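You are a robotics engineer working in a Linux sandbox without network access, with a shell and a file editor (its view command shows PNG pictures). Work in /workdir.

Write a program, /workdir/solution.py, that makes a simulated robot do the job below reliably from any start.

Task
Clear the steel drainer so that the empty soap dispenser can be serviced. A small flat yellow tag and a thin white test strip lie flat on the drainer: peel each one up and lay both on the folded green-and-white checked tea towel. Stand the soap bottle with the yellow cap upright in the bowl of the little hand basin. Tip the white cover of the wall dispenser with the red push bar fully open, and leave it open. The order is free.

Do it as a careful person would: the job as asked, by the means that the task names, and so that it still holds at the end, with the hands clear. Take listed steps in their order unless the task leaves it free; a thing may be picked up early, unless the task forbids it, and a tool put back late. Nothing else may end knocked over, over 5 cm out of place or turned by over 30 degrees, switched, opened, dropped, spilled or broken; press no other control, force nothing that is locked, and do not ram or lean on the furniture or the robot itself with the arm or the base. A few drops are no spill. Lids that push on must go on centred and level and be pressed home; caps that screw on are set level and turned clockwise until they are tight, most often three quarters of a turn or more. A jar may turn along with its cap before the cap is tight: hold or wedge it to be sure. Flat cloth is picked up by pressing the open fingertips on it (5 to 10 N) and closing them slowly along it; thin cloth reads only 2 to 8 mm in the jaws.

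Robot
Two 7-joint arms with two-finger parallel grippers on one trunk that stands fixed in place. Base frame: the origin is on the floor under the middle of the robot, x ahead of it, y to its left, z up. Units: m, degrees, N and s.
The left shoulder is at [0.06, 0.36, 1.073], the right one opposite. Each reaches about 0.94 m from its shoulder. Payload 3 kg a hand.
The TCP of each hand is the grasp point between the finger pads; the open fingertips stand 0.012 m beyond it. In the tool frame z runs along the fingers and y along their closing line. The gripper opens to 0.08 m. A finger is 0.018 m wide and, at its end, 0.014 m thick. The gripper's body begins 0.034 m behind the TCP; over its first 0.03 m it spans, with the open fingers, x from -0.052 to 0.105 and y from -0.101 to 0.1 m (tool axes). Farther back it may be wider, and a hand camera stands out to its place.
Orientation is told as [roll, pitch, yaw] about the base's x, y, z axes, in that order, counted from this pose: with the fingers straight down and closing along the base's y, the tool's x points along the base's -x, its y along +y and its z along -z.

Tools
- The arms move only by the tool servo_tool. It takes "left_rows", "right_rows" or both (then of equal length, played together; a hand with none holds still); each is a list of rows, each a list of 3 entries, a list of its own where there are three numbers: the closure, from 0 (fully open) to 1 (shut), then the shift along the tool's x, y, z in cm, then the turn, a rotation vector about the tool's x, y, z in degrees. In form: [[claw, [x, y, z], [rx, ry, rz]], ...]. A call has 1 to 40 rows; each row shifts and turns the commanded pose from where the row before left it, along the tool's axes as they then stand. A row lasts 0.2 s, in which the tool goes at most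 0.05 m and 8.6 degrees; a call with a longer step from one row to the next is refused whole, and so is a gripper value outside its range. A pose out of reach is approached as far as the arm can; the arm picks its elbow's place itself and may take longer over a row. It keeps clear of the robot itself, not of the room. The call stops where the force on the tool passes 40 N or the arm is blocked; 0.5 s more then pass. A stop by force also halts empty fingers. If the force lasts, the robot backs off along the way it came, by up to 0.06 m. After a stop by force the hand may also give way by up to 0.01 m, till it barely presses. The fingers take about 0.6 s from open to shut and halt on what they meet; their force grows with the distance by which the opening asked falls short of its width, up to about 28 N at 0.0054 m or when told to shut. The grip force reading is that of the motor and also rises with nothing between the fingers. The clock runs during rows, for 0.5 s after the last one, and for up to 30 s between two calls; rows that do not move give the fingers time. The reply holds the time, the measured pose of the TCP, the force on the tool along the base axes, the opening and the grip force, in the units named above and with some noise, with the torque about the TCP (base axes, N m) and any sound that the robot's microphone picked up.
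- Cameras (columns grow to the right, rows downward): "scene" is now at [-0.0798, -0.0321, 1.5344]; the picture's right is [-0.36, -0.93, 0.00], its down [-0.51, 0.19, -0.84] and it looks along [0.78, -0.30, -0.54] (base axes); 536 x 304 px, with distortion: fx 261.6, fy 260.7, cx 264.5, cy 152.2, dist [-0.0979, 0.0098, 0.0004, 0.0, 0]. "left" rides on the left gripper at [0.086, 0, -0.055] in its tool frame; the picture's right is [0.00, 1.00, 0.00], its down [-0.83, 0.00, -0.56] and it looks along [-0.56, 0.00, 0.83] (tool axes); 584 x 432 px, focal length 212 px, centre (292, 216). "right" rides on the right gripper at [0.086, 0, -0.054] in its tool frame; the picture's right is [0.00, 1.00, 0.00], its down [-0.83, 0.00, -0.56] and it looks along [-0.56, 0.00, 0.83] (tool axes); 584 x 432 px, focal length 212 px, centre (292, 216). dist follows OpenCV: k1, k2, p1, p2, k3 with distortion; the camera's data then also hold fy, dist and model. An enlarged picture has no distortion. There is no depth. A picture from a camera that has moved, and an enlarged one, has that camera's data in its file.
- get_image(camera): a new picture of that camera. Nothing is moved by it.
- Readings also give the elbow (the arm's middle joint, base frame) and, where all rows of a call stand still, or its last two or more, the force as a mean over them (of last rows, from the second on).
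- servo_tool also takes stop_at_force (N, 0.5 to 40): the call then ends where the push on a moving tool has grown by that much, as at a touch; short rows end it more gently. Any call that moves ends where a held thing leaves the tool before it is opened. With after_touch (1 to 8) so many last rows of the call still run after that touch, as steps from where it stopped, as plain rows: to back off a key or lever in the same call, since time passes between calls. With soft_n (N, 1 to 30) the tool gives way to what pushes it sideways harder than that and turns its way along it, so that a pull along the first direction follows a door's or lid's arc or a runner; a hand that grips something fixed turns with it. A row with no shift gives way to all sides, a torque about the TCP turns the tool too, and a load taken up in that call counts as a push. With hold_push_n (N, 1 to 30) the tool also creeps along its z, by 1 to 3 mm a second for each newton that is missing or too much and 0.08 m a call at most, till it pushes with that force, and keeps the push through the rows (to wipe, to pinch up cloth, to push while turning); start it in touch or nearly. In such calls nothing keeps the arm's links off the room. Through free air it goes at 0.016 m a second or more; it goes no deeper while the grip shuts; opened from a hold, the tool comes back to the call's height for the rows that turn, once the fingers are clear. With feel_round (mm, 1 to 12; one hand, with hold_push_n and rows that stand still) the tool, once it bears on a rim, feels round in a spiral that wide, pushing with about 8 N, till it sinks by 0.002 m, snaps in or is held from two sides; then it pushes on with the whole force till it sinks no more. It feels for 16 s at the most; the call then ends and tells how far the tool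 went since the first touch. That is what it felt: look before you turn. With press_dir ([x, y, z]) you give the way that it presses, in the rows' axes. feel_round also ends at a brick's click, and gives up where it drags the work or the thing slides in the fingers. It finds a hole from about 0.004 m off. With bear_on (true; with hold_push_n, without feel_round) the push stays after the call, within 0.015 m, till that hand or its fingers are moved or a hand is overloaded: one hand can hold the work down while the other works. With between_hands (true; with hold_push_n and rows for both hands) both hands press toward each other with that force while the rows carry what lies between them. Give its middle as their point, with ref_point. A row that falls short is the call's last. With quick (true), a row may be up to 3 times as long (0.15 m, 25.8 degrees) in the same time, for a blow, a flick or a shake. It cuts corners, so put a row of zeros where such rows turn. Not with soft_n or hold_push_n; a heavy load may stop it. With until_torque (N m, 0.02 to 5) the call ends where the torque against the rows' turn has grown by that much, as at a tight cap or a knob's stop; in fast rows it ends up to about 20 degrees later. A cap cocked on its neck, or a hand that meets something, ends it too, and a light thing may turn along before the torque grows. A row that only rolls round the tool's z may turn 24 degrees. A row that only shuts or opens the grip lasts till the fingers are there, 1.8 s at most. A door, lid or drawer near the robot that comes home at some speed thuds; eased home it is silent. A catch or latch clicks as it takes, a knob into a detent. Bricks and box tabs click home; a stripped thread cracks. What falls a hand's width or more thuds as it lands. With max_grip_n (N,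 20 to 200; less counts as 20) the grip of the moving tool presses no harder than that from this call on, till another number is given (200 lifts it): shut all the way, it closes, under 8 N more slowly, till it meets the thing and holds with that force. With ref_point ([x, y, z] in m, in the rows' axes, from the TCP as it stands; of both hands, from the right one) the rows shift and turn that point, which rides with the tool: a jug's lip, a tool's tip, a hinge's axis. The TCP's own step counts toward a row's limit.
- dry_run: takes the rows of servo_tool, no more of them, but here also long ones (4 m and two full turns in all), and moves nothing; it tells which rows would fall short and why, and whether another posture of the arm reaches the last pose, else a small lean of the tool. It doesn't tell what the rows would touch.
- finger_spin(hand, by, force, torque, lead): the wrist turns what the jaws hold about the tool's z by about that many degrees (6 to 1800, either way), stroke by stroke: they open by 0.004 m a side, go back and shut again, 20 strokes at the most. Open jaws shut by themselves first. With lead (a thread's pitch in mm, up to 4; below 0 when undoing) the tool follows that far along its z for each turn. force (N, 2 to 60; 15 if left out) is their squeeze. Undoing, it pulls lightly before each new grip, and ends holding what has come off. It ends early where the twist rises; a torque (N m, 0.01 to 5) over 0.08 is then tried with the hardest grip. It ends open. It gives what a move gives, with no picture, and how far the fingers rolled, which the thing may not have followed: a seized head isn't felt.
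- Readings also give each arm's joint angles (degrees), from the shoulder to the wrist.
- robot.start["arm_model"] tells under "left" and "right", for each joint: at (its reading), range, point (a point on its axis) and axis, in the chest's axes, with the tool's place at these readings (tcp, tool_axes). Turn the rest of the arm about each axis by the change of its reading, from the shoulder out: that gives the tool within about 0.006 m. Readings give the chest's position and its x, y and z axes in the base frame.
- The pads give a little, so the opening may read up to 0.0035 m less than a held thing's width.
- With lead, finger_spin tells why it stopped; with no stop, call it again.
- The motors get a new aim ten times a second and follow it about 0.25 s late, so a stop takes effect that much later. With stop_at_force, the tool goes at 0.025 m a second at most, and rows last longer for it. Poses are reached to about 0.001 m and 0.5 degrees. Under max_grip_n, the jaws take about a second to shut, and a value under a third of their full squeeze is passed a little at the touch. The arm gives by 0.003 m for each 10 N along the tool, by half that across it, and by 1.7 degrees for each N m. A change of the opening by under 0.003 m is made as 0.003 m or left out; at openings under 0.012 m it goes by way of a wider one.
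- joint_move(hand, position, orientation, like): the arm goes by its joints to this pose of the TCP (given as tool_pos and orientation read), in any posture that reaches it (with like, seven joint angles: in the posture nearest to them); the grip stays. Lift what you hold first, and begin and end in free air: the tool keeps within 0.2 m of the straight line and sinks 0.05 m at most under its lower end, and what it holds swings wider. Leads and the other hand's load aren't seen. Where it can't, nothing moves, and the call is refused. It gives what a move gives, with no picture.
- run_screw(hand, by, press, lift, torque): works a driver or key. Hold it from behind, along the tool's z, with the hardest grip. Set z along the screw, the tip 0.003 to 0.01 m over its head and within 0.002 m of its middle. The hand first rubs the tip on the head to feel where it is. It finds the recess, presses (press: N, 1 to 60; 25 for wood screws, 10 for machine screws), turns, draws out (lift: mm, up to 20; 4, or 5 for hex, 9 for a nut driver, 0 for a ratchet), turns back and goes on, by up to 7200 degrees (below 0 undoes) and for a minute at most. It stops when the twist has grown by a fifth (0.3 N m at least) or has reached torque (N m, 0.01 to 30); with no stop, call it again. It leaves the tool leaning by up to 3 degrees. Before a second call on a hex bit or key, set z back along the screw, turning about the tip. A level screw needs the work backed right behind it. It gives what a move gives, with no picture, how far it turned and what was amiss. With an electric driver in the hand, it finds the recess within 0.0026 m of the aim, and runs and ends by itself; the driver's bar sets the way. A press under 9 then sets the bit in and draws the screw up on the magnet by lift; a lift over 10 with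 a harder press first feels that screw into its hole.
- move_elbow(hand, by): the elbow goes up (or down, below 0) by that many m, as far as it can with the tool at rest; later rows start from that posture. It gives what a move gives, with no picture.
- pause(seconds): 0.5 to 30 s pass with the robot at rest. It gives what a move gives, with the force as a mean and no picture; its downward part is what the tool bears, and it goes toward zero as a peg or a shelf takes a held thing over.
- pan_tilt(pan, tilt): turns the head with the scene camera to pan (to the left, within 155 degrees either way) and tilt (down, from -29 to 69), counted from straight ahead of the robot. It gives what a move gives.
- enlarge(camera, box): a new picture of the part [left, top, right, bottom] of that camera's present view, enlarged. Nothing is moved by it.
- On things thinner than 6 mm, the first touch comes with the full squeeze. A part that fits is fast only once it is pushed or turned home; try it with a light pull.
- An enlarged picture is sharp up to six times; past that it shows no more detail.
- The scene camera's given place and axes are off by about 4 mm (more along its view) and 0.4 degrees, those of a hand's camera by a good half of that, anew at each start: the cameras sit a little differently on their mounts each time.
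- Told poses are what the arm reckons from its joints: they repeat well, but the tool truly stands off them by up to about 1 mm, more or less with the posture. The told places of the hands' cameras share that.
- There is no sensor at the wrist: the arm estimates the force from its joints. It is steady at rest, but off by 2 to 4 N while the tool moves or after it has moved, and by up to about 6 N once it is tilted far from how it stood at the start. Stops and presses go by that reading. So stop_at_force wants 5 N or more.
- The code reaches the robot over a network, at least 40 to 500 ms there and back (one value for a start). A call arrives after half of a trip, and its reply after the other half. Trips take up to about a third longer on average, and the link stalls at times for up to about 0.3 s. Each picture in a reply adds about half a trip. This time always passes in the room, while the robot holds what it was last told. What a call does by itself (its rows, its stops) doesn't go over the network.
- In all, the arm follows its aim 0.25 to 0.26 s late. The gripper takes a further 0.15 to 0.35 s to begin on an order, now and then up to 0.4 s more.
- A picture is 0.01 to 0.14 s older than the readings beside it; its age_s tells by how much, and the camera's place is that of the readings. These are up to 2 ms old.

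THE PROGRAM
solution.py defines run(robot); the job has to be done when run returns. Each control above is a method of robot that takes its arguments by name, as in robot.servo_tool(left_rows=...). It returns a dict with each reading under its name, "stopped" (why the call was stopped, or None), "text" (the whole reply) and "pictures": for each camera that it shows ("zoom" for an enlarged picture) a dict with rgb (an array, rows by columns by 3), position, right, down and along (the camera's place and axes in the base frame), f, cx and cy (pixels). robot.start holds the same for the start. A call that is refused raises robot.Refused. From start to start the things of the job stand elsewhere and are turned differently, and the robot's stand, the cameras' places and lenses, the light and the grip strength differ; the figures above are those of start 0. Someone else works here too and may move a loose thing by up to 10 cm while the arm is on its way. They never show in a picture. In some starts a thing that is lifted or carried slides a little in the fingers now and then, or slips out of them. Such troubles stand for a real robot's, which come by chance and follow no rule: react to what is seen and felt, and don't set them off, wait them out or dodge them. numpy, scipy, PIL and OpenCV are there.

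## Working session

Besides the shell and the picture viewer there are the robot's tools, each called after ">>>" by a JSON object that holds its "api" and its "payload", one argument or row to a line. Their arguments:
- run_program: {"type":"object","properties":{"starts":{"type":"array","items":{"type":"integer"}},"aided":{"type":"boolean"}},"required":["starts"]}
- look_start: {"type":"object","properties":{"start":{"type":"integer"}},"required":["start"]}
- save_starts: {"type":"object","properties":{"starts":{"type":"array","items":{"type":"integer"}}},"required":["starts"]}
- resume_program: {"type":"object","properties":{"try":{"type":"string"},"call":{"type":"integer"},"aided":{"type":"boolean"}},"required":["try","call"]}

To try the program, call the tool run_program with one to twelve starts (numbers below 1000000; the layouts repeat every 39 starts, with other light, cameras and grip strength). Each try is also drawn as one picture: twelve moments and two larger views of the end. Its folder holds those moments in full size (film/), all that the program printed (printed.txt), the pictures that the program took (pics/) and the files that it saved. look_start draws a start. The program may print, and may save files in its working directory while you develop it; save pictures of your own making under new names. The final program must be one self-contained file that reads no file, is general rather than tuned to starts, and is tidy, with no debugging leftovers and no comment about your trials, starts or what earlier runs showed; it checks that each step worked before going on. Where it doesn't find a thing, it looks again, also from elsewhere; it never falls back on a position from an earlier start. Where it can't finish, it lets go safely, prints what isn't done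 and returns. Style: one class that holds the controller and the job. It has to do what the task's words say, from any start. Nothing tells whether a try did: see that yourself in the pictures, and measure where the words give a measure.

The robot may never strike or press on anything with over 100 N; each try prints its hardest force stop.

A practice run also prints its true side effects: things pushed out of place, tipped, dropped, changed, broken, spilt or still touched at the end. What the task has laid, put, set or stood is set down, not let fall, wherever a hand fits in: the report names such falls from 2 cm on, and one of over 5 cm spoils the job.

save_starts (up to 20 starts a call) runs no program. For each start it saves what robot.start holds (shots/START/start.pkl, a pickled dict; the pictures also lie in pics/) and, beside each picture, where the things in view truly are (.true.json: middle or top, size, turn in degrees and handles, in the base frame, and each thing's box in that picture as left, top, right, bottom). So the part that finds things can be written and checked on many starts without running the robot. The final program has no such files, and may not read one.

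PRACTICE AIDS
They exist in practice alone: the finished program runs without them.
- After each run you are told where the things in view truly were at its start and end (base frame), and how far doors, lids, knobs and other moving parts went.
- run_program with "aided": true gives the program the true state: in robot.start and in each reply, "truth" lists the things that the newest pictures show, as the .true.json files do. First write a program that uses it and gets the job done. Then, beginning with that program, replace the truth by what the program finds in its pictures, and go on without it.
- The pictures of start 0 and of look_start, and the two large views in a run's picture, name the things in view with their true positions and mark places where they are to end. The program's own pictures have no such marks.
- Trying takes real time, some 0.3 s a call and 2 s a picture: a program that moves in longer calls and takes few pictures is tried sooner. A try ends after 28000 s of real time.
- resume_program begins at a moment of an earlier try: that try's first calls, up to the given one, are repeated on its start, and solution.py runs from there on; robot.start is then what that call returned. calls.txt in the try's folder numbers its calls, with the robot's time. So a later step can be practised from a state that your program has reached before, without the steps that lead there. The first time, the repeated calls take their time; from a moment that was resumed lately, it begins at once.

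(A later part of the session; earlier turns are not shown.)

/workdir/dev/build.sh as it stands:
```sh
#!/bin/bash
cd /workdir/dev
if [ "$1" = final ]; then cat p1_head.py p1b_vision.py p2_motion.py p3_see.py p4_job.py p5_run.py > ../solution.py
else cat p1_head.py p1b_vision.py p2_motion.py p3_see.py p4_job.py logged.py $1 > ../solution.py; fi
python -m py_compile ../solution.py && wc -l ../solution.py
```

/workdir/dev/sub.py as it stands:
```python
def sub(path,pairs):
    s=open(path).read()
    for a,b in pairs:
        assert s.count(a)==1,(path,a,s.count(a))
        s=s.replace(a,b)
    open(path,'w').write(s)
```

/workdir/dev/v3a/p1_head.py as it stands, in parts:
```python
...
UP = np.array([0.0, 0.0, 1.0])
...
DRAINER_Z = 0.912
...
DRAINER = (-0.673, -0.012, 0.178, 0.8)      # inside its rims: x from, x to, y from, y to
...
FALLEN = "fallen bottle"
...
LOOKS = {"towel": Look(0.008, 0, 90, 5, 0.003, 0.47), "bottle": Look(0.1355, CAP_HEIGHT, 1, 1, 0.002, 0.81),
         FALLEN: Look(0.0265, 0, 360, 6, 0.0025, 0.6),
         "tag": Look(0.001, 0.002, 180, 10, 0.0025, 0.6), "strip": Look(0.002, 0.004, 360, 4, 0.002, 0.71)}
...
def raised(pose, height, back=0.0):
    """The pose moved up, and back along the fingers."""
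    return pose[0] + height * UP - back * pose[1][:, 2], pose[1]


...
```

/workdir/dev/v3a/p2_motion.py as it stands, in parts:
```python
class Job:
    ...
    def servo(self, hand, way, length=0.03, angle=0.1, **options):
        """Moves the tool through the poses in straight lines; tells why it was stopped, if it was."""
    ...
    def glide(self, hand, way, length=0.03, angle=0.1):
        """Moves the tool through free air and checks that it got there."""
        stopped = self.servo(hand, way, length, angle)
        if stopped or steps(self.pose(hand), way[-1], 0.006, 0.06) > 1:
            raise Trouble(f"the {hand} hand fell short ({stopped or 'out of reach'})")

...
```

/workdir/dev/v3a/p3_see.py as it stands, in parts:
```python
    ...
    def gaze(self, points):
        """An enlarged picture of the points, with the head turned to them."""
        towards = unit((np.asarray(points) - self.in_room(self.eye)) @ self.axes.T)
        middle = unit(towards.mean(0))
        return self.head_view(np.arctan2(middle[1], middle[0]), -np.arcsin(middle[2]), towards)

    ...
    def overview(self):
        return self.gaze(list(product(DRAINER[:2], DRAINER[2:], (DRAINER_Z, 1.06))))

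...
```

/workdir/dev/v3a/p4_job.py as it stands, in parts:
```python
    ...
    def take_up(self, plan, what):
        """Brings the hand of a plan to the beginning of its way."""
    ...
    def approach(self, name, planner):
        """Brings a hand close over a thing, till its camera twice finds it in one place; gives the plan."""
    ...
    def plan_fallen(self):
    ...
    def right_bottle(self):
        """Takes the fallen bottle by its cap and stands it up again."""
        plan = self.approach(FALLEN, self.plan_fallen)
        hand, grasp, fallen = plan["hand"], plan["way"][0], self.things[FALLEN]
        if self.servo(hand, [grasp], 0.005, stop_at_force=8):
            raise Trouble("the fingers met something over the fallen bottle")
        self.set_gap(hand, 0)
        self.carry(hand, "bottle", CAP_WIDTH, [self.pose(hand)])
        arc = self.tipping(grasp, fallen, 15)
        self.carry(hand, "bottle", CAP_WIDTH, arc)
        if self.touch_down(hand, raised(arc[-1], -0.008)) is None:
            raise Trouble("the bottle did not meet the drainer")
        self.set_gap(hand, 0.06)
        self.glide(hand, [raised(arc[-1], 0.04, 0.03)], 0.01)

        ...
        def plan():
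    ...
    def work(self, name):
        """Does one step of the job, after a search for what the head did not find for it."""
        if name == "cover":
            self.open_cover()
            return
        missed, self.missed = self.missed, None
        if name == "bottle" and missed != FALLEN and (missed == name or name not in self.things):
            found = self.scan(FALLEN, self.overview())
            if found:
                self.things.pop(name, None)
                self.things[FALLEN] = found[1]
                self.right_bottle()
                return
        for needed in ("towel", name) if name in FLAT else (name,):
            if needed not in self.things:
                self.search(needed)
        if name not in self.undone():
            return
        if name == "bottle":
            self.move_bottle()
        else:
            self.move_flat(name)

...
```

```bash
cd /workdir/dev; PYTHONPATH=. python /tmp/e.py; ./build.sh exp.py; awk 'length>120{print FILENAME": "FNR}' p1_head.py p1b_vision.py p2_motion.py p3_see.py p4_job.py; sed -n 32,100p /workdir/runs/045_start2037/log.txt | cut -c1-220
```

```text
1544 ../solution.py
    see #7 zoom bottle NONE all [0.8, 0.75, 0.14]
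    see #8 zoom bottle NONE all [0.71, 0.15, 0.13]
    see #9 zoom bottle NONE all [0.71, 0.35, 0.17]
    see #10 zoom bottle NONE all [0.1, 0.1, 0.1]
    see #11 zoom bottle NONE all [0.1, 0.1, 0.1]
SURVEY {}
=== WORK bottle
    see #13 zoom fallen bottle 0.71 [-0.37   0.392  0.912] 293 err [-3  0  0] 1 all [0.71, 0.54, 0.53]
    see #14 zoom fallen bottle 0.70 [-0.369  0.393  0.912] 290 err [-2  1  0] -2 all [0.7, 0.58, 0.54]
    see #15 zoom fallen bottle 0.71 [-0.369  0.393  0.912] 293 err [-2  1  0] 1 all [0.71, 0.56, 0.54]
    see #16 zoom fallen bottle NONE all [0.47, 0.47, 0.47]
PLAN left cost 0.00 room 0.037 play 47 0.1s
  t74.7 joint l [-0.6396  0.1635  1.5154] q [10, -25, 6, 70, 3, 132, -37] F [0.6 0.6 0. ] g 0.0 31.9 clr 0.139 dq 0 de 0.002
  t77.0 joint l [-0.5416  0.0173  1.3423] q [18, -5, 15, 81, 6, 125, -44] F [-0.1  1.   0.3] g 0.0 31.7 clr 0.153 dq 2 de 0.001
  t79.2 joint l [-0.3957  0.1675  1.2046] q [11, 3, 9, 94, -18, 108, -47] F [-0.9  2.2  0.3] g 0.0 31.4 clr 0.106 dq 4 de 0.001
  t81.5 joint l [-0.3421  0.3278  1.0881] q [-4, 10, 12, 106, -40, 91, -50] F [-0.   1.2  0.4] g 0.0 32.0 clr 0.039 dq 1 de 0.001
  t84.0 servo l [-0.3427  0.3288  1.0888] q [-4, 10, 12, 106, -40, 91, -50] F [-1.3  1.8  1.2] g 0.0597 0.0 clr 0.039
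    see #17 left fallen bottle 0.99 [-0.365  0.394  0.912] 292 err [2 1 0] -1 all [0.99, 0.58, 0.57]
  t86.6 servo l [-0.3394  0.3289  0.9836] q [-4, 18, 11, 111, -42, 81, -43] F [-0.6  0.8  0.9] g 0.0597 0.0 clr -0.035
    see #18 left fallen bottle 0.97 [-0.364  0.394  0.912] 290 err [3 1 0] -2 all [0.97, 0.58, 0.57]
  t88.3 servo l [-0.3397  0.3287  0.9603] q [-4, 19, 11, 113, -44, 78, -42] F [-0.   0.8  2. ] g 0.0597 0.1 clr -0.050
  t90.1 servo l [-0.3395  0.3284  0.9387] q [-4, 21, 11, 113, -44, 77, -40] F [-0.9  1.6  1.8] g 0.0597 0.1 clr -0.050
  t91.6 servo l [-0.3396  0.3283  0.9386] q [-4, 21, 11, 113, -44, 77, -40] F [-1.1  1.5  1.9] g 0.027 41.1 clr -0.050
  t92.6 servo l [-0.3396  0.3283  0.9387] q [-4, 21, 11, 113, -44, 77, -40] F [-1.2  1.4  1.9] g 0.027 40.7 clr -0.050
  t98.3 servo l [-0.3648  0.3982  1.0408] q [-21, -1, 5, 125, 8, 56, -90] F [-0.4 -0.1  0.2] g 0.0 31.9 clr 0.006 stopped in row 26 (left hand): the held thing left the tool; the commanded pose is now the measured one
TROUBLE the bottle is not in the fingers
=== END bottle real 77 {'tag': 0, 'strip': 0, 'towel': 0, 'bottle': 91, 'fallen bottle': 91}
  t101.2 servo l [-0.365   0.3978  1.08  ] q [-21, -4, 5, 122, 7, 62, -89] F [0.9 0.  0.3] g 0.0 31.0 clr 0.045
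  t102.6 joint l [-0.4567  0.4566  1.2071] q [-26, -18, -3, 118, 12, 80, -83] F [ 0.6  0.3 -0.8] g 0.0 31.9 clr 0.075 dq 1 de 0.002
  t104.0 joint l [-0.5766  0.4634  1.3179] q [-34, -32, -9, 115, 18, 98, -77] F [ 1.2 -1.1  0.8] g 0.0 32.2 clr 0.125 dq 1 de 0.002
  t105.6 joint l [-0.6133  0.3711  1.4516] q [-23, -36, -5, 96, 12, 113, -61] F [-0.6 -0.   1.2] g 0.0 31.9 clr 0.116 dq 0 de 0.001
  t107.0 joint l [-0.7135  0.2966  1.5476] q [-12, -41, -3, 79, 6, 126, -46] F [0.7 0.2 0.5] g 0.0 32.0 clr 0.123 dq 0 de 0.002
  t108.5 joint l [-0.8558  0.266   1.5966] q [0, -45, 0, 60, 0, 140, -30] F [-0.3 -0.7 -0.3] g 0.0 32.3 clr 0.105 dq 0 de 0.002
    see #20 zoom bottle NONE all [0.76, 0.72, 0.19]
    see #21 zoom bottle NONE all [0.7, 0.09, 0.06]
    see #22 zoom bottle NONE all [0.74, 0.37, 0.18]
    see #23 zoom bottle NONE all [0.11, 0.1, 0.1]
    see #24 zoom bottle NONE all [0.11, 0.09, 0.08]
SURVEY {}
=== WORK bottle
    see #26 zoom fallen bottle 0.66 [-0.372  0.411  0.912] 286 err [1 0 0] -3 all [0.66, 0.61, 0.57]
    see #27 zoom fallen bottle 0.70 [-0.373  0.41   0.912] 287 err [-1 -1  0] -1 all [0.7, 0.61, 0.58]
    see #28 zoom fallen bottle NONE all [0.53, 0.49, 0.43]
    see #29 zoom fallen bottle NONE all [0.46, 0.45, 0.45]
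PLAN left cost 0.17 room 0.049 play 47 0.1s
  t132.8 joint l [-0.7054  0.2824  1.5178] q [-8, -40, 5, 82, -8, 130, -41] F [0.1 0.4 0.9] g 0.0 32.3 clr 0.107 dq 1 de 0.002
  t134.4 joint l [-0.6146  0.3317  1.3889] q [-16, -34, 10, 103, -16, 120, -51] F [-0.4  1.5  1.6] g 0.0 32.0 clr 0.109 dq 1 de 0.002
  t135.9 joint l [-0.5972  0.3928  1.2351] q [-22, -29, 14, 125, -25, 110, -61] F [-0.7  2.9  0.8] g 0.0 32.3 clr 0.084 dq 2 de 0.004
  t137.4 joint l [-0.4658  0.3859  1.17  ] q [-31, -12, 28, 119, -30, 95, -59] F [-0.8  2.3 -0.2] g 0.0 31.5 clr 0.107 dq 2 de 0.003
  t139.0 joint l [-0.3534  0.3439  1.0884] q [-35, 4, 39, 114, -35, 80, -58] F [-0.8  1.1  1. ] g 0.0 32.2 clr 0.050 dq 6 de 0.002
  t140.8 servo l [-0.3534  0.3435  1.0887] q [-35, 3, 39, 114, -35, 79, -58] F [0.4 1.3 1.5] g 0.06 0.1 clr 0.050
    see #30 left fallen bottle 1.00 [-0.371  0.41   0.912] 288 err [ 1 -1  0] -0 all [1.0, 0.57, 0.53]
  t143.4 servo l [-0.3494  0.344   0.9838] q [-33, 13, 36, 119, -43, 72, -47] F [-0.4  1.   1. ] g 0.06 0.0 clr -0.030
    see #31 left fallen bottle 1.00 [-0.372  0.41   0.912] 287 err [ 1 -1  0] -1 all [1.0, 0.56, 0.55]
  t145.2 servo l [-0.3522  0.3442  0.9603] q [-33, 15, 36, 121, -44, 69, -45] F [0.2 1.4 1.6] g 0.06 0.0 clr -0.043
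  t147.0 servo l [-0.3508  0.3438  0.9385] q [-32, 17, 35, 120, -47, 68, -43] F [0.9 0.7 0.7] g 0.06 0.1 clr -0.050
  t148.7 servo l [-0.351   0.3438  0.9387] q [-32, 17, 35, 120, -47, 68, -43] F [-0.5  0.5  0.8] g 0.0267 41.3 clr -0.050
  t149.7 servo l [-0.351   0.3438  0.9387] q [-32, 17, 35, 120, -47, 68, -43] F [-0.   0.8  0.3] g 0.0267 41.0 clr -0.050
  t158.5 servo l [-0.3922  0.481   1.0615] q [-58, 7, 21, 115, 40, 79, -125] F [ 0.3 -1.1 -3.8] g 0.0267 41.0 clr -0.024
  t160.2 servo l [-0.3995  0.5045  1.0611] q [-65, 13, 24, 111, 43, 87, -128] F [ 0.  -0.1 -3.9] g 0.0267 41.0 clr -0.024
  t161.2 servo l [-0.4002  0.5039  1.0586] q [-65, 13, 24, 112, 44, 86, -129] F [ 1.5  0.5 -3.9] g 0.0267 41.1 clr -0.024
  t162.9 servo l [-0.4001  0.504   1.0554] q [-65, 13, 24, 112, 44, 86, -129] F [ 1.8 -0.6 -3.3] g 0.0267 40.4 clr -0.024 stopped in row 5 (left hand): the force on the tool changed ..
TOUCH 0.002144714365186484
  t164.5 servo l [-0.4001  0.5041  1.0554] q [-65, 13, 24, 112, 44, 86, -129] F [ 1.7 -0.3  1.1] g 0.0597 0.0 clr -0.024
  t166.6 servo l [-0.4069  0.5277  1.1188] q [-66, 11, 22, 105, 43, 94, -125] F [0.4 0.8 1.9] g 0.0597 0.0 clr -0.002
FLAG righted tilt 0
=== END bottle real 107 {'tag': 0, 'strip': 0, 'towel': 0, 'bottle': 0, 'fallen bottle': 0}
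  t168.4 joint l [-0.4676  0.5394  1.2637] q [-65, -2, 19, 94, 29, 106, -109] F [ 1.1  0.8 -0.4] g 0.0597 0.0 clr 0.077 dq 4 de 0.001
  t169.8 joint l [-0.569   0.5153  1.41  ] q [-58, -15, 9, 83, 15, 117, -93] F [0.7 1.6 0.1] g 0.0597 0.0 clr 0.119 dq 1 de 0.002
```

```bash
cd /workdir/dev; cat > /tmp/e.py <<'E'
from sub import sub
sub('p4_job.py',[("(LOOKS[FALLEN].height + 0.005) * UP","(LOOKS[FALLEN].height + 0.007) * UP")])
sub('exp.py',[('self.overview()','self.gaze(list(product(DRAINER[:2], DRAINER[2:], (DRAINER_Z, 1.06))))')])
E
PYTHONPATH=. python /tmp/e.py; ./build.sh exp.py; ls -d /workdir/runs/045*
```

```text
1544 ../solution.py
/workdir/runs/045_start101
/workdir/runs/045_start2037
/workdir/runs/045_start205
/workdir/runs/045_start309
/workdir/runs/045_start413
/workdir/runs/045_start517
```

>>> {"api": "run_program", "payload": {
  "starts": [2037,309,205,413,517,2030],
  "aided": true
}}

```text
start 2037: the program ran to its end; ended at 356 s after 218 calls; force stops 0; side effects: none; picture: runs/046_start2037/film.png
truly, at the start (base frame, m): plastic code tag middle [0.533, 0.31, 0.913], turned 153.0 degrees; folded tea towel middle [0.629, 0.779, 0.92], turned -139.0 degrees; sanitiser test stick middle [0.397, 0.373, 0.914], turned 116.0 degrees; hand soap refill middle [0.534, 0.578, 0.984], turned 22.0 degrees; hand soap dispenser cover middle [0.879, 0.092, 1.306], turned to 0.0 degrees (shut 0.0, open 85.0); upper linen drawer middle [0.623, -0.59, 1.074], slid to 0.0 (shut 0.0, open 0.336); hand sanitiser push bar middle [0.841, -0.086, 1.18], slid to -0.0 (shut 0.0, open 0.012); hand sanitiser dispenser cover middle [0.879, -0.086, 1.306], turned to 0.0 degrees (shut 0.0, open 85.0)
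truly, at the end (base frame, m): plastic code tag middle [0.533, 0.31, 0.913], turned 153.0 degrees; folded tea towel middle [0.629, 0.779, 0.92], turned -139.0 degrees; sanitiser test stick middle [0.397, 0.373, 0.914], turned 116.0 degrees; hand soap refill middle [0.763, -0.011, 0.852], turned -10.0 degrees; hand soap dispenser cover middle [0.879, 0.092, 1.306], turned to 0.0 degrees (shut 0.0, open 85.0); upper linen drawer middle [0.623, -0.59, 1.074], slid to 0.0 (shut 0.0, open 0.336)
truly, parts that move: hand soap dispenser cover turns from 0 (shut) to 85 (open) degrees: 0 at the start, 0 to 0 on the way, 0 at the end; upper linen drawer slides from 0 (shut) to 336 (open) mm: 0 at the start, 0 to 0 on the way, 0 at the end; hand sanitiser push bar slides from 0 (shut) to 12 (open) mm: -0 at the start, -0 to -0 on the way, -0 at the end; hand sanitiser dispenser cover turns from 0 (shut) to 85 (open) degrees: 0 at the start, 0 to 0 on the way, 0 at the end; hand soap push bar slides from 0 (shut) to 12 (open) mm: -0 at the start, -0 to -0 on the way, -0 at the end; right door of the right wall cupboard slides from 0 (shut) to 380 (open) mm: 0 at the start, 0 to 0 on the way, 0 at the end
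Trouble: the bottle is not in the fingers.
The job is done.
room err [-6.6 -2.9] yaw -0.03 -> [0.4 0.5]  | ['toppled', 'search bottle', 'search bottle', 'righted tilt 0', 'toppled', 'search bottle', 'righted tilt 0']

start 309: the program ran to its end; ended at 916 s after 679 calls; force stops 0; side effects: soap unit refill tipped; picture: runs/046_start309/film.png
truly, at the start (base frame, m): plastic code tag middle [0.6, 0.313, 0.913], turned -21.0 degrees; folded tea towel middle [0.662, 0.48, 0.92], turned -49.0 degrees; sanitiser test stick middle [0.389, 0.479, 0.914], turned -77.0 degrees; hand soap refill middle [0.591, 0.216, 0.984], turned 123.0 degrees; hand soap dispenser cover middle [0.879, -0.008, 1.306], turned to 0.0 degrees (shut 0.0, open 85.0); hand sanitiser push bar middle [0.841, -0.186, 1.18], slid to -0.0 (shut 0.0, open 0.012); hand sanitiser dispenser cover middle [0.879, -0.186, 1.306], turned to 0.0 degrees (shut 0.0, open 85.0); upper linen drawer middle [0.623, -0.69, 1.074], slid to 0.0 (shut 0.0, open 0.336)
truly, at the end (base frame, m): plastic code tag middle [0.6, 0.313, 0.913], turned -21.0 degrees; folded tea towel middle [0.662, 0.48, 0.92], turned -49.0 degrees; sanitiser test stick middle [0.389, 0.479, 0.914], turned -77.0 degrees; hand soap refill middle [0.672, 0.269, 0.938], turned 123.0 degrees; hand soap dispenser cover middle [0.879, -0.008, 1.306], turned to 0.0 degrees (shut 0.0, open 85.0); upper linen drawer middle [0.623, -0.69, 1.074], slid to 0.0 (shut 0.0, open 0.336)
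truly, parts that move: hand soap dispenser cover turns from 0 (shut) to 85 (open) degrees: 0 at the start, 0 to 0 on the way, 0 at the end; hand sanitiser push bar slides from 0 (shut) to 12 (open) mm: -0 at the start, -0 to -0 on the way, -0 at the end; hand sanitiser dispenser cover turns from 0 (shut) to 85 (open) degrees: 0 at the start, 0 to 0 on the way, 0 at the end; upper linen drawer slides from 0 (shut) to 336 (open) mm: 0 at the start, 0 to 0 on the way, 0 at the end; hand soap push bar slides from 0 (shut) to 12 (open) mm: -0 at the start, -0 to -0 on the way, -0 at the end; right door of the right wall cupboard slides from 0 (shut) to 380 (open) mm: 0 at the start, 0 to 0 on the way, 0 at the end; sink tap spout turns from 0 (shut) to 88 (open) degrees: 0 at the start, 0 to 0 on the way, 0 at the end; sink tap lever turns from 0 (shut) to 30 (open) degrees: -0 at the start, -0 to -0 on the way, -0 at the end
Trouble: the hand does not see the fallen bottle where it was.
Trouble: the bottle is nowhere to be seen.
Trouble: the hand does not see the fallen bottle where it was.
Trouble: the bottle is nowhere to be seen.
Trouble: the bottle is nowhere to be seen.
Trouble: the hand does not see the bottle where it was.
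Trouble: the bottle is nowhere to be seen.
Trouble: the hand does not see the fallen bottle where it was.
Trouble: the bottle is nowhere to be seen.
Trouble: the hand does not see the fallen bottle where it was.
Trouble: the bottle is nowhere to be seen.
Trouble: the bottle is nowhere to be seen.
Trouble: the hand does not see the fallen bottle where it was.
Not done: stand the soap bottle in the basin.
room err [ 5.7 -1.1] yaw -0.13 -> [-0.8 -0.6]  | ['toppled', 'search bottle', 'search bottle', 'search bottle', 'search bottle', 'search bottle', 'search bottle', 'false bottle 0.93 #62', 'false bottle 0.87 #63', 'false bottle 0.80 #63', 'false bottle 0.80 #63', 'search bottle', 'search bottle', 'search bottle', 'search bottle', 'search bottle', 'search bottle', 'search bottle', 'false bottle 0.92 #133']

start 205: the program ran to its end; ended at 330 s after 201 calls; force stops 0; side effects: none; picture: runs/046_start205/film.png
truly, at the start (base frame, m): plastic code tag middle [0.321, -0.002, 0.913], turned -65.0 degrees; folded tea towel middle [0.514, 0.377, 0.92], turned 124.0 degrees; sanitiser test stick middle [0.402, 0.056, 0.914], turned -108.0 degrees; hand soap refill middle [0.649, 0.022, 0.984], turned -7.0 degrees; hand basin top [0.768, -0.387, 0.78], turned -90.0 degrees; hand soap dispenser cover middle [0.879, -0.308, 1.306], turned to 0.0 degrees (shut 0.0, open 85.0); right door of the right wall cupboard middle [0.574, 0.203, 1.834], slid to 0.0 (shut 0.0, open 0.38)
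truly, at the end (base frame, m): plastic code tag middle [0.321, -0.002, 0.913], turned -65.0 degrees; folded tea towel middle [0.514, 0.377, 0.92], turned 124.0 degrees; sanitiser test stick middle [0.402, 0.056, 0.914], turned -108.0 degrees; hand soap refill middle [0.768, -0.414, 0.852], turned -48.0 degrees; hand soap dispenser cover middle [0.879, -0.308, 1.306], turned to 0.0 degrees (shut 0.0, open 85.0)
truly, parts that move: hand soap dispenser cover turns from 0 (shut) to 85 (open) degrees: 0 at the start, 0 to 0 on the way, 0 at the end; right door of the right wall cupboard slides from 0 (shut) to 380 (open) mm: 0 at the start, 0 to 0 on the way, 0 at the end; towel dispenser cover turns from 0 (shut) to 54 (open) degrees: 0 at the start, 0 to 0 on the way, 0 at the end; hand sanitiser dispenser cover turns from 0 (shut) to 85 (open) degrees: 0 at the start, 0 to 0 on the way, 0 at the end; hand soap push bar slides from 0 (shut) to 12 (open) mm: -0 at the start, -0 to -0 on the way, -0 at the end; hand sanitiser push bar slides from 0 (shut) to 12 (open) mm: -0 at the start, -0 to -0 on the way, -0 at the end
Trouble: the hand does not see the bottle where it was.
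The job is done.
room err [0.3 2.7] yaw 0.60 -> [ 1.1 -0.4]  | ['toppled', 'search bottle', 'false bottle 0.81 #13', 'search bottle', 'righted tilt 0']

start 413: the program ran to its end; ended at 246 s after 162 calls; force stops 0; side effects: none; picture: runs/046_start413/film.png
truly, at the start (base frame, m): plastic code tag middle [0.464, 0.268, 0.913], turned -173.0 degrees; folded tea towel middle [0.76, 0.596, 0.92], turned 9.0 degrees; sanitiser test stick middle [0.547, 0.307, 0.914], turned -98.0 degrees; hand soap refill middle [0.619, 0.203, 0.984], turned -2.0 degrees; hand soap dispenser cover middle [0.879, -0.008, 1.306], turned to 0.0 degrees (shut 0.0, open 85.0); hand sanitiser push bar middle [0.841, -0.186, 1.18], slid to -0.0 (shut 0.0, open 0.012); hand sanitiser dispenser cover middle [0.879, -0.186, 1.306], turned to 0.0 degrees (shut 0.0, open 85.0); upper linen drawer middle [0.623, -0.69, 1.074], slid to 0.0 (shut 0.0, open 0.336)
truly, at the end (base frame, m): plastic code tag middle [0.464, 0.268, 0.913], turned -173.0 degrees; folded tea towel middle [0.76, 0.596, 0.92], turned 9.0 degrees; sanitiser test stick middle [0.547, 0.307, 0.914], turned -98.0 degrees; hand soap refill middle [0.761, -0.115, 0.852], turned -40.0 degrees; hand basin top [0.768, -0.087, 0.78], turned -90.0 degrees; hand soap dispenser cover middle [0.879, -0.008, 1.306], turned to 0.0 degrees (shut 0.0, open 85.0); upper linen drawer middle [0.623, -0.69, 1.074], slid to 0.0 (shut 0.0, open 0.336)
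truly, parts that move: hand soap dispenser cover turns from 0 (shut) to 85 (open) degrees: 0 at the start, 0 to 0 on the way, 0 at the end; hand sanitiser push bar slides from 0 (shut) to 12 (open) mm: -0 at the start, -0 to -0 on the way, -0 at the end; hand sanitiser dispenser cover turns from 0 (shut) to 85 (open) degrees: 0 at the start, 0 to 0 on the way, 0 at the end; upper linen drawer slides from 0 (shut) to 336 (open) mm: 0 at the start, 0 to 0 on the way, 0 at the end; hand soap push bar slides from 0 (shut) to 12 (open) mm: -0 at the start, -0 to -0 on the way, -0 at the end
Trouble: the hand does not see the bottle where it was.
The job is done.
room err [-2.8  2.9] yaw 0.08 -> [-2.6  0.1]  | ['toppled', 'search bottle', 'righted tilt 0', 'false bottle 0.86 #21']

start 517: the program ran to its end; ended at 322 s after 218 calls; force stops 0; side effects: none; picture: runs/046_start517/film.png
truly, at the start (base frame, m): plastic code tag middle [0.321, -0.002, 0.913], turned -65.0 degrees; folded tea towel middle [0.514, 0.377, 0.92], turned 124.0 degrees; sanitiser test stick middle [0.402, 0.056, 0.914], turned -108.0 degrees; hand soap refill middle [0.649, 0.022, 0.984], turned -7.0 degrees; hand soap dispenser cover middle [0.879, -0.308, 1.306], turned to 0.0 degrees (shut 0.0, open 85.0)
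truly, at the end (base frame, m): plastic code tag middle [0.321, -0.002, 0.913], turned -65.0 degrees; folded tea towel middle [0.514, 0.377, 0.92], turned 124.0 degrees; sanitiser test stick middle [0.402, 0.056, 0.914], turned -108.0 degrees; hand soap refill middle [0.766, -0.412, 0.852], turned -44.0 degrees; hand soap dispenser cover middle [0.879, -0.308, 1.306], turned to 0.0 degrees (shut 0.0, open 85.0)
truly, parts that move: hand soap dispenser cover turns from 0 (shut) to 85 (open) degrees: 0 at the start, 0 to 0 on the way, 0 at the end; hand sanitiser dispenser cover turns from 0 (shut) to 85 (open) degrees: 0 at the start, 0 to 0 on the way, 0 at the end; hand soap push bar slides from 0 (shut) to 12 (open) mm: -0 at the start, -0 to -0 on the way, -0 at the end; hand sanitiser push bar slides from 0 (shut) to 12 (open) mm: -0 at the start, -0 to -0 on the way, -0 at the end; sink tap spout turns from 0 (shut) to 88 (open) degrees: 0 at the start, 0 to 0 on the way, 0 at the end
Trouble: the bottle is nowhere to be seen.
The job is done.
room err [-0.5  0.5] yaw -0.21 -> [-0.4 -1. ]  | ['toppled', 'search bottle', 'search bottle', 'righted tilt 0']

start 2030: the program ran to its end; ended at 351 s after 211 calls; force stops 0; side effects: none; picture: runs/046_start2030/film.png
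truly, at the start (base frame, m): plastic code tag middle [0.146, 0.683, 0.913], turned -124.0 degrees; folded tea towel middle [0.265, 1.067, 0.92], turned -92.0 degrees; sanitiser test stick middle [0.124, 0.783, 0.914], turned -136.0 degrees; hand soap refill middle [0.276, 0.754, 0.984], turned 32.0 degrees; hand basin top [0.675, 0.623, 0.78], turned -45.0 degrees; hand soap dispenser cover middle [0.698, 0.757, 1.306], turned to 0.0 degrees (shut 0.0, open 85.0); right door of the right wall cupboard middle [0.121, 0.902, 1.834], slid to 0.0 (shut 0.0, open 0.38)
truly, at the end (base frame, m): plastic code tag middle [0.146, 0.683, 0.913], turned -124.0 degrees; folded tea towel middle [0.265, 1.067, 0.92], turned -92.0 degrees; sanitiser test stick middle [0.124, 0.783, 0.914], turned -136.0 degrees; hand soap refill middle [0.69, 0.603, 0.852], turned -7.0 degrees; hand soap dispenser cover middle [0.698, 0.757, 1.306], turned to 0.0 degrees (shut 0.0, open 85.0)
truly, parts that move: hand soap dispenser cover turns from 0 (shut) to 85 (open) degrees: 0 at the start, 0 to 0 on the way, 0 at the end; right door of the right wall cupboard slides from 0 (shut) to 380 (open) mm: 0 at the start, 0 to 0 on the way, 0 at the end; towel dispenser cover turns from 0 (shut) to 54 (open) degrees: 0 at the start, 0 to 0 on the way, 0 at the end; hand soap push bar slides from 0 (shut) to 12 (open) mm: -0 at the start, -0 to -0 on the way, -0 at the end; hand sanitiser dispenser cover turns from 0 (shut) to 85 (open) degrees: 0 at the start, 0 to 0 on the way, 0 at the end; hand sanitiser push bar slides from 0 (shut) to 12 (open) mm: -0 at the start, -0 to -0 on the way, -0 at the end
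Trouble: the hand does not see the bottle where it was.
The job is done.
room err [-0.4  7. ] yaw -0.12 -> [1.4 0.7]  | ['toppled', 'search bottle', 'leg off 5 cm clr 0.125', 'false bottle 0.81 #14', 'false bottle 0.82 #15', 'search bottle', 'righted tilt 0']
```

```bash
cd /workdir/dev; grep -n "see #.*left\|see #.*right\|TROUBLE\|WORK" /workdir/runs/046_start309/log.txt | cut -c1-170 | grep -v "NONE all \[0.[0-4]" | head -50; cat show.py
```

```text
34:=== WORK bottle
43:    see #11 left fallen bottle NONE all []
45:    see #11 left fallen bottle NONE all [0.54, 0.51, 0.5]
47:    see #11 left bottle NONE all []
49:    see #11 left bottle NONE all [0.6]
59:    see #12 left fallen bottle NONE all []
63:    see #12 left bottle NONE all []
64:    see #12 left bottle NONE all []
70:    see #13 left fallen bottle 0.92 [-0.266  0.276  0.912] 32 err [-1 -1  0] -1 all [0.92, 0.57, 0.48]
71:    see #13 left fallen bottle NONE all [0.54, 0.5, 0.47]
86:    see #14 left fallen bottle 0.59 [-0.264  0.279  0.912] 34 err [1 2 0] 0 all [0.62, 0.59, 0.57]
88:    see #15 left fallen bottle 0.58 [-0.271  0.284  0.912] 25 err [-6  7  0] -8 all [0.58, 0.55, 0.54]
90:    see #16 left fallen bottle NONE all [0.55, 0.52, 0.51]
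91:TROUBLE the hand does not see the fallen bottle where it was
106:=== WORK bottle
116:    see #22 left fallen bottle NONE all [0.54, 0.52, 0.51]
120:    see #22 left bottle NONE all [0.68]
133:    see #23 left bottle NONE all []
134:    see #23 left bottle NONE all []
144:    see #24 left fallen bottle NONE all [0.68, 0.51, 0.47]
145:    see #24 left fallen bottle NONE all [0.58, 0.52, 0.49]
147:    see #24 left fallen bottle NONE all [0.5, 0.47, 0.45]
149:    see #24 left bottle NONE all [0.63, 0.4, 0.4]
151:    see #24 left bottle NONE all []
158:    see #25 left fallen bottle NONE all [0.53, 0.51, 0.51]
162:    see #25 left bottle NONE all [0.54, 0.53]
163:    see #25 left bottle NONE all []
179:    see #26 right fallen bottle NONE all []
180:    see #26 right fallen bottle NONE all []
181:    see #26 right fallen bottle NONE all []
182:    see #26 right fallen bottle NONE all []
183:    see #26 right bottle NONE all []
184:    see #26 right bottle NONE all []
187:TROUBLE the bottle is nowhere to be seen
199:=== WORK bottle
210:    see #32 left fallen bottle NONE all [0.54, 0.5, 0.49]
212:    see #32 left bottle NONE all []
214:    see #32 left bottle NONE all [0.6]
225:    see #33 left fallen bottle NONE all []
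229:    see #33 left bottle NONE all []
230:    see #33 left bottle NONE all [0.5, 0.4, 0.4]
237:    see #34 left fallen bottle 0.76 [-0.266  0.278  0.912] 32 err [-2  1  0] -1 all [0.76, 0.54, 0.52]
238:    see #34 left fallen bottle NONE all [0.58, 0.56, 0.56]
239:    see #34 left fallen bottle NONE all [0.5, 0.39, 0.28]
249:    see #35 left fallen bottle 0.66 [-0.264  0.28   0.912] 34 err [1 3 0] 0 all [0.66, 0.54, 0.51]
251:    see #36 left fallen bottle NONE all [0.57, 0.55, 0.53]
252:TROUBLE the hand does not see the fallen bottle where it was
267:=== WORK bottle
279:    see #42 left fallen bottle NONE all [0.54, 0.51, 0.46]
283:    see #42 left bottle NONE all [0.52]
import sys
from data import *
ims=[];labs=[]
for a in sys.argv[1:]:
    run,ids=a.split('#'); D=list(records('../runs/'+run))
    for i in ids.split(','):
        d=D[int(i)]; ims.append(cv2.resize(d['pic']['rgb'],(584,432))); labs.append(d['id'])
sheet(ims,labs,'/workdir/view/d.png',3 if len(ims)>4 else 2,0.8 if len(ims)>4 else 1)
```

```bash
cd /workdir/dev; python show.py 046_start309#13,14,15,16
```

```text
(no output)
```

View /workdir/view/d.png

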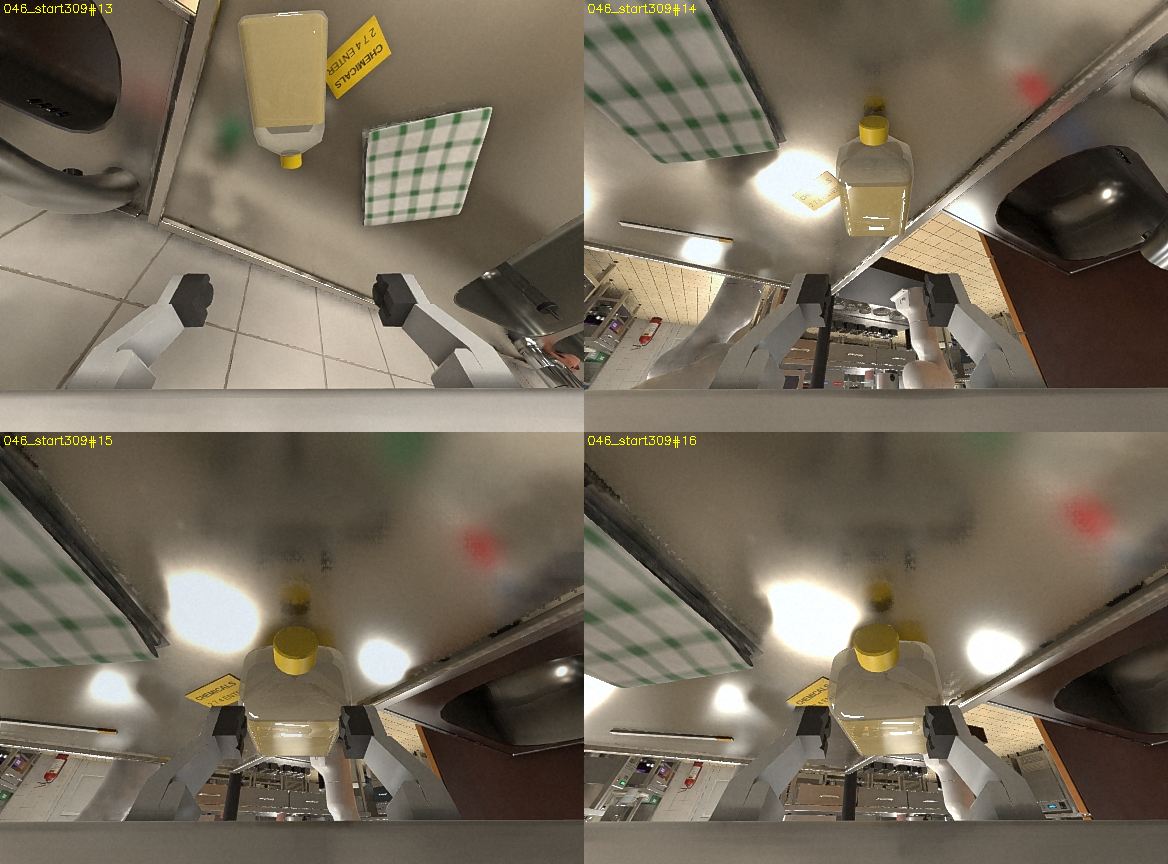

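```bash
cd /workdir/dev; cat > /tmp/e.py <<'E'
from sub import sub
sub('p4_job.py',[('''        plan = self.approach(FALLEN, self.plan_fallen)
        hand, grasp, fallen = plan["hand"], plan["way"][0], self.things[FALLEN]
        if self.servo(hand, [grasp], 0.005, stop_at_force=8):
''','''        plan = self.plan_fallen()
        hand = self.take_up(plan, "take the fallen bottle")
        grasp, fallen = plan["way"][1], self.things[FALLEN]
        self.glide(hand, [raised(grasp, 0.06)], 0.02)
        if self.servo(hand, [grasp], 0.005, stop_at_force=8):
'''),
("cost=abs(slant - np.pi / 4) + flip, gap=0.046))","cost=abs(slant - np.pi / 4), gap=0.046))"),
('''        if name == "bottle" and name in self.things and self.tries[name] > 1:
            self.look_down(name, self.things[name].at)      # from afar, a fallen bottle may pass for a standing one
''','''        if name == "bottle" and (self.tries[name] > 1 or FALLEN in self.things):
            seen = self.things.get(FALLEN) or self.things[name]
            self.look_down(name, seen.at)       # from afar, a fallen bottle may pass for a standing one
'''),
])
E
PYTHONPATH=. python /tmp/e.py; ./build.sh exp.py
```

```text
1547 ../solution.py
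```

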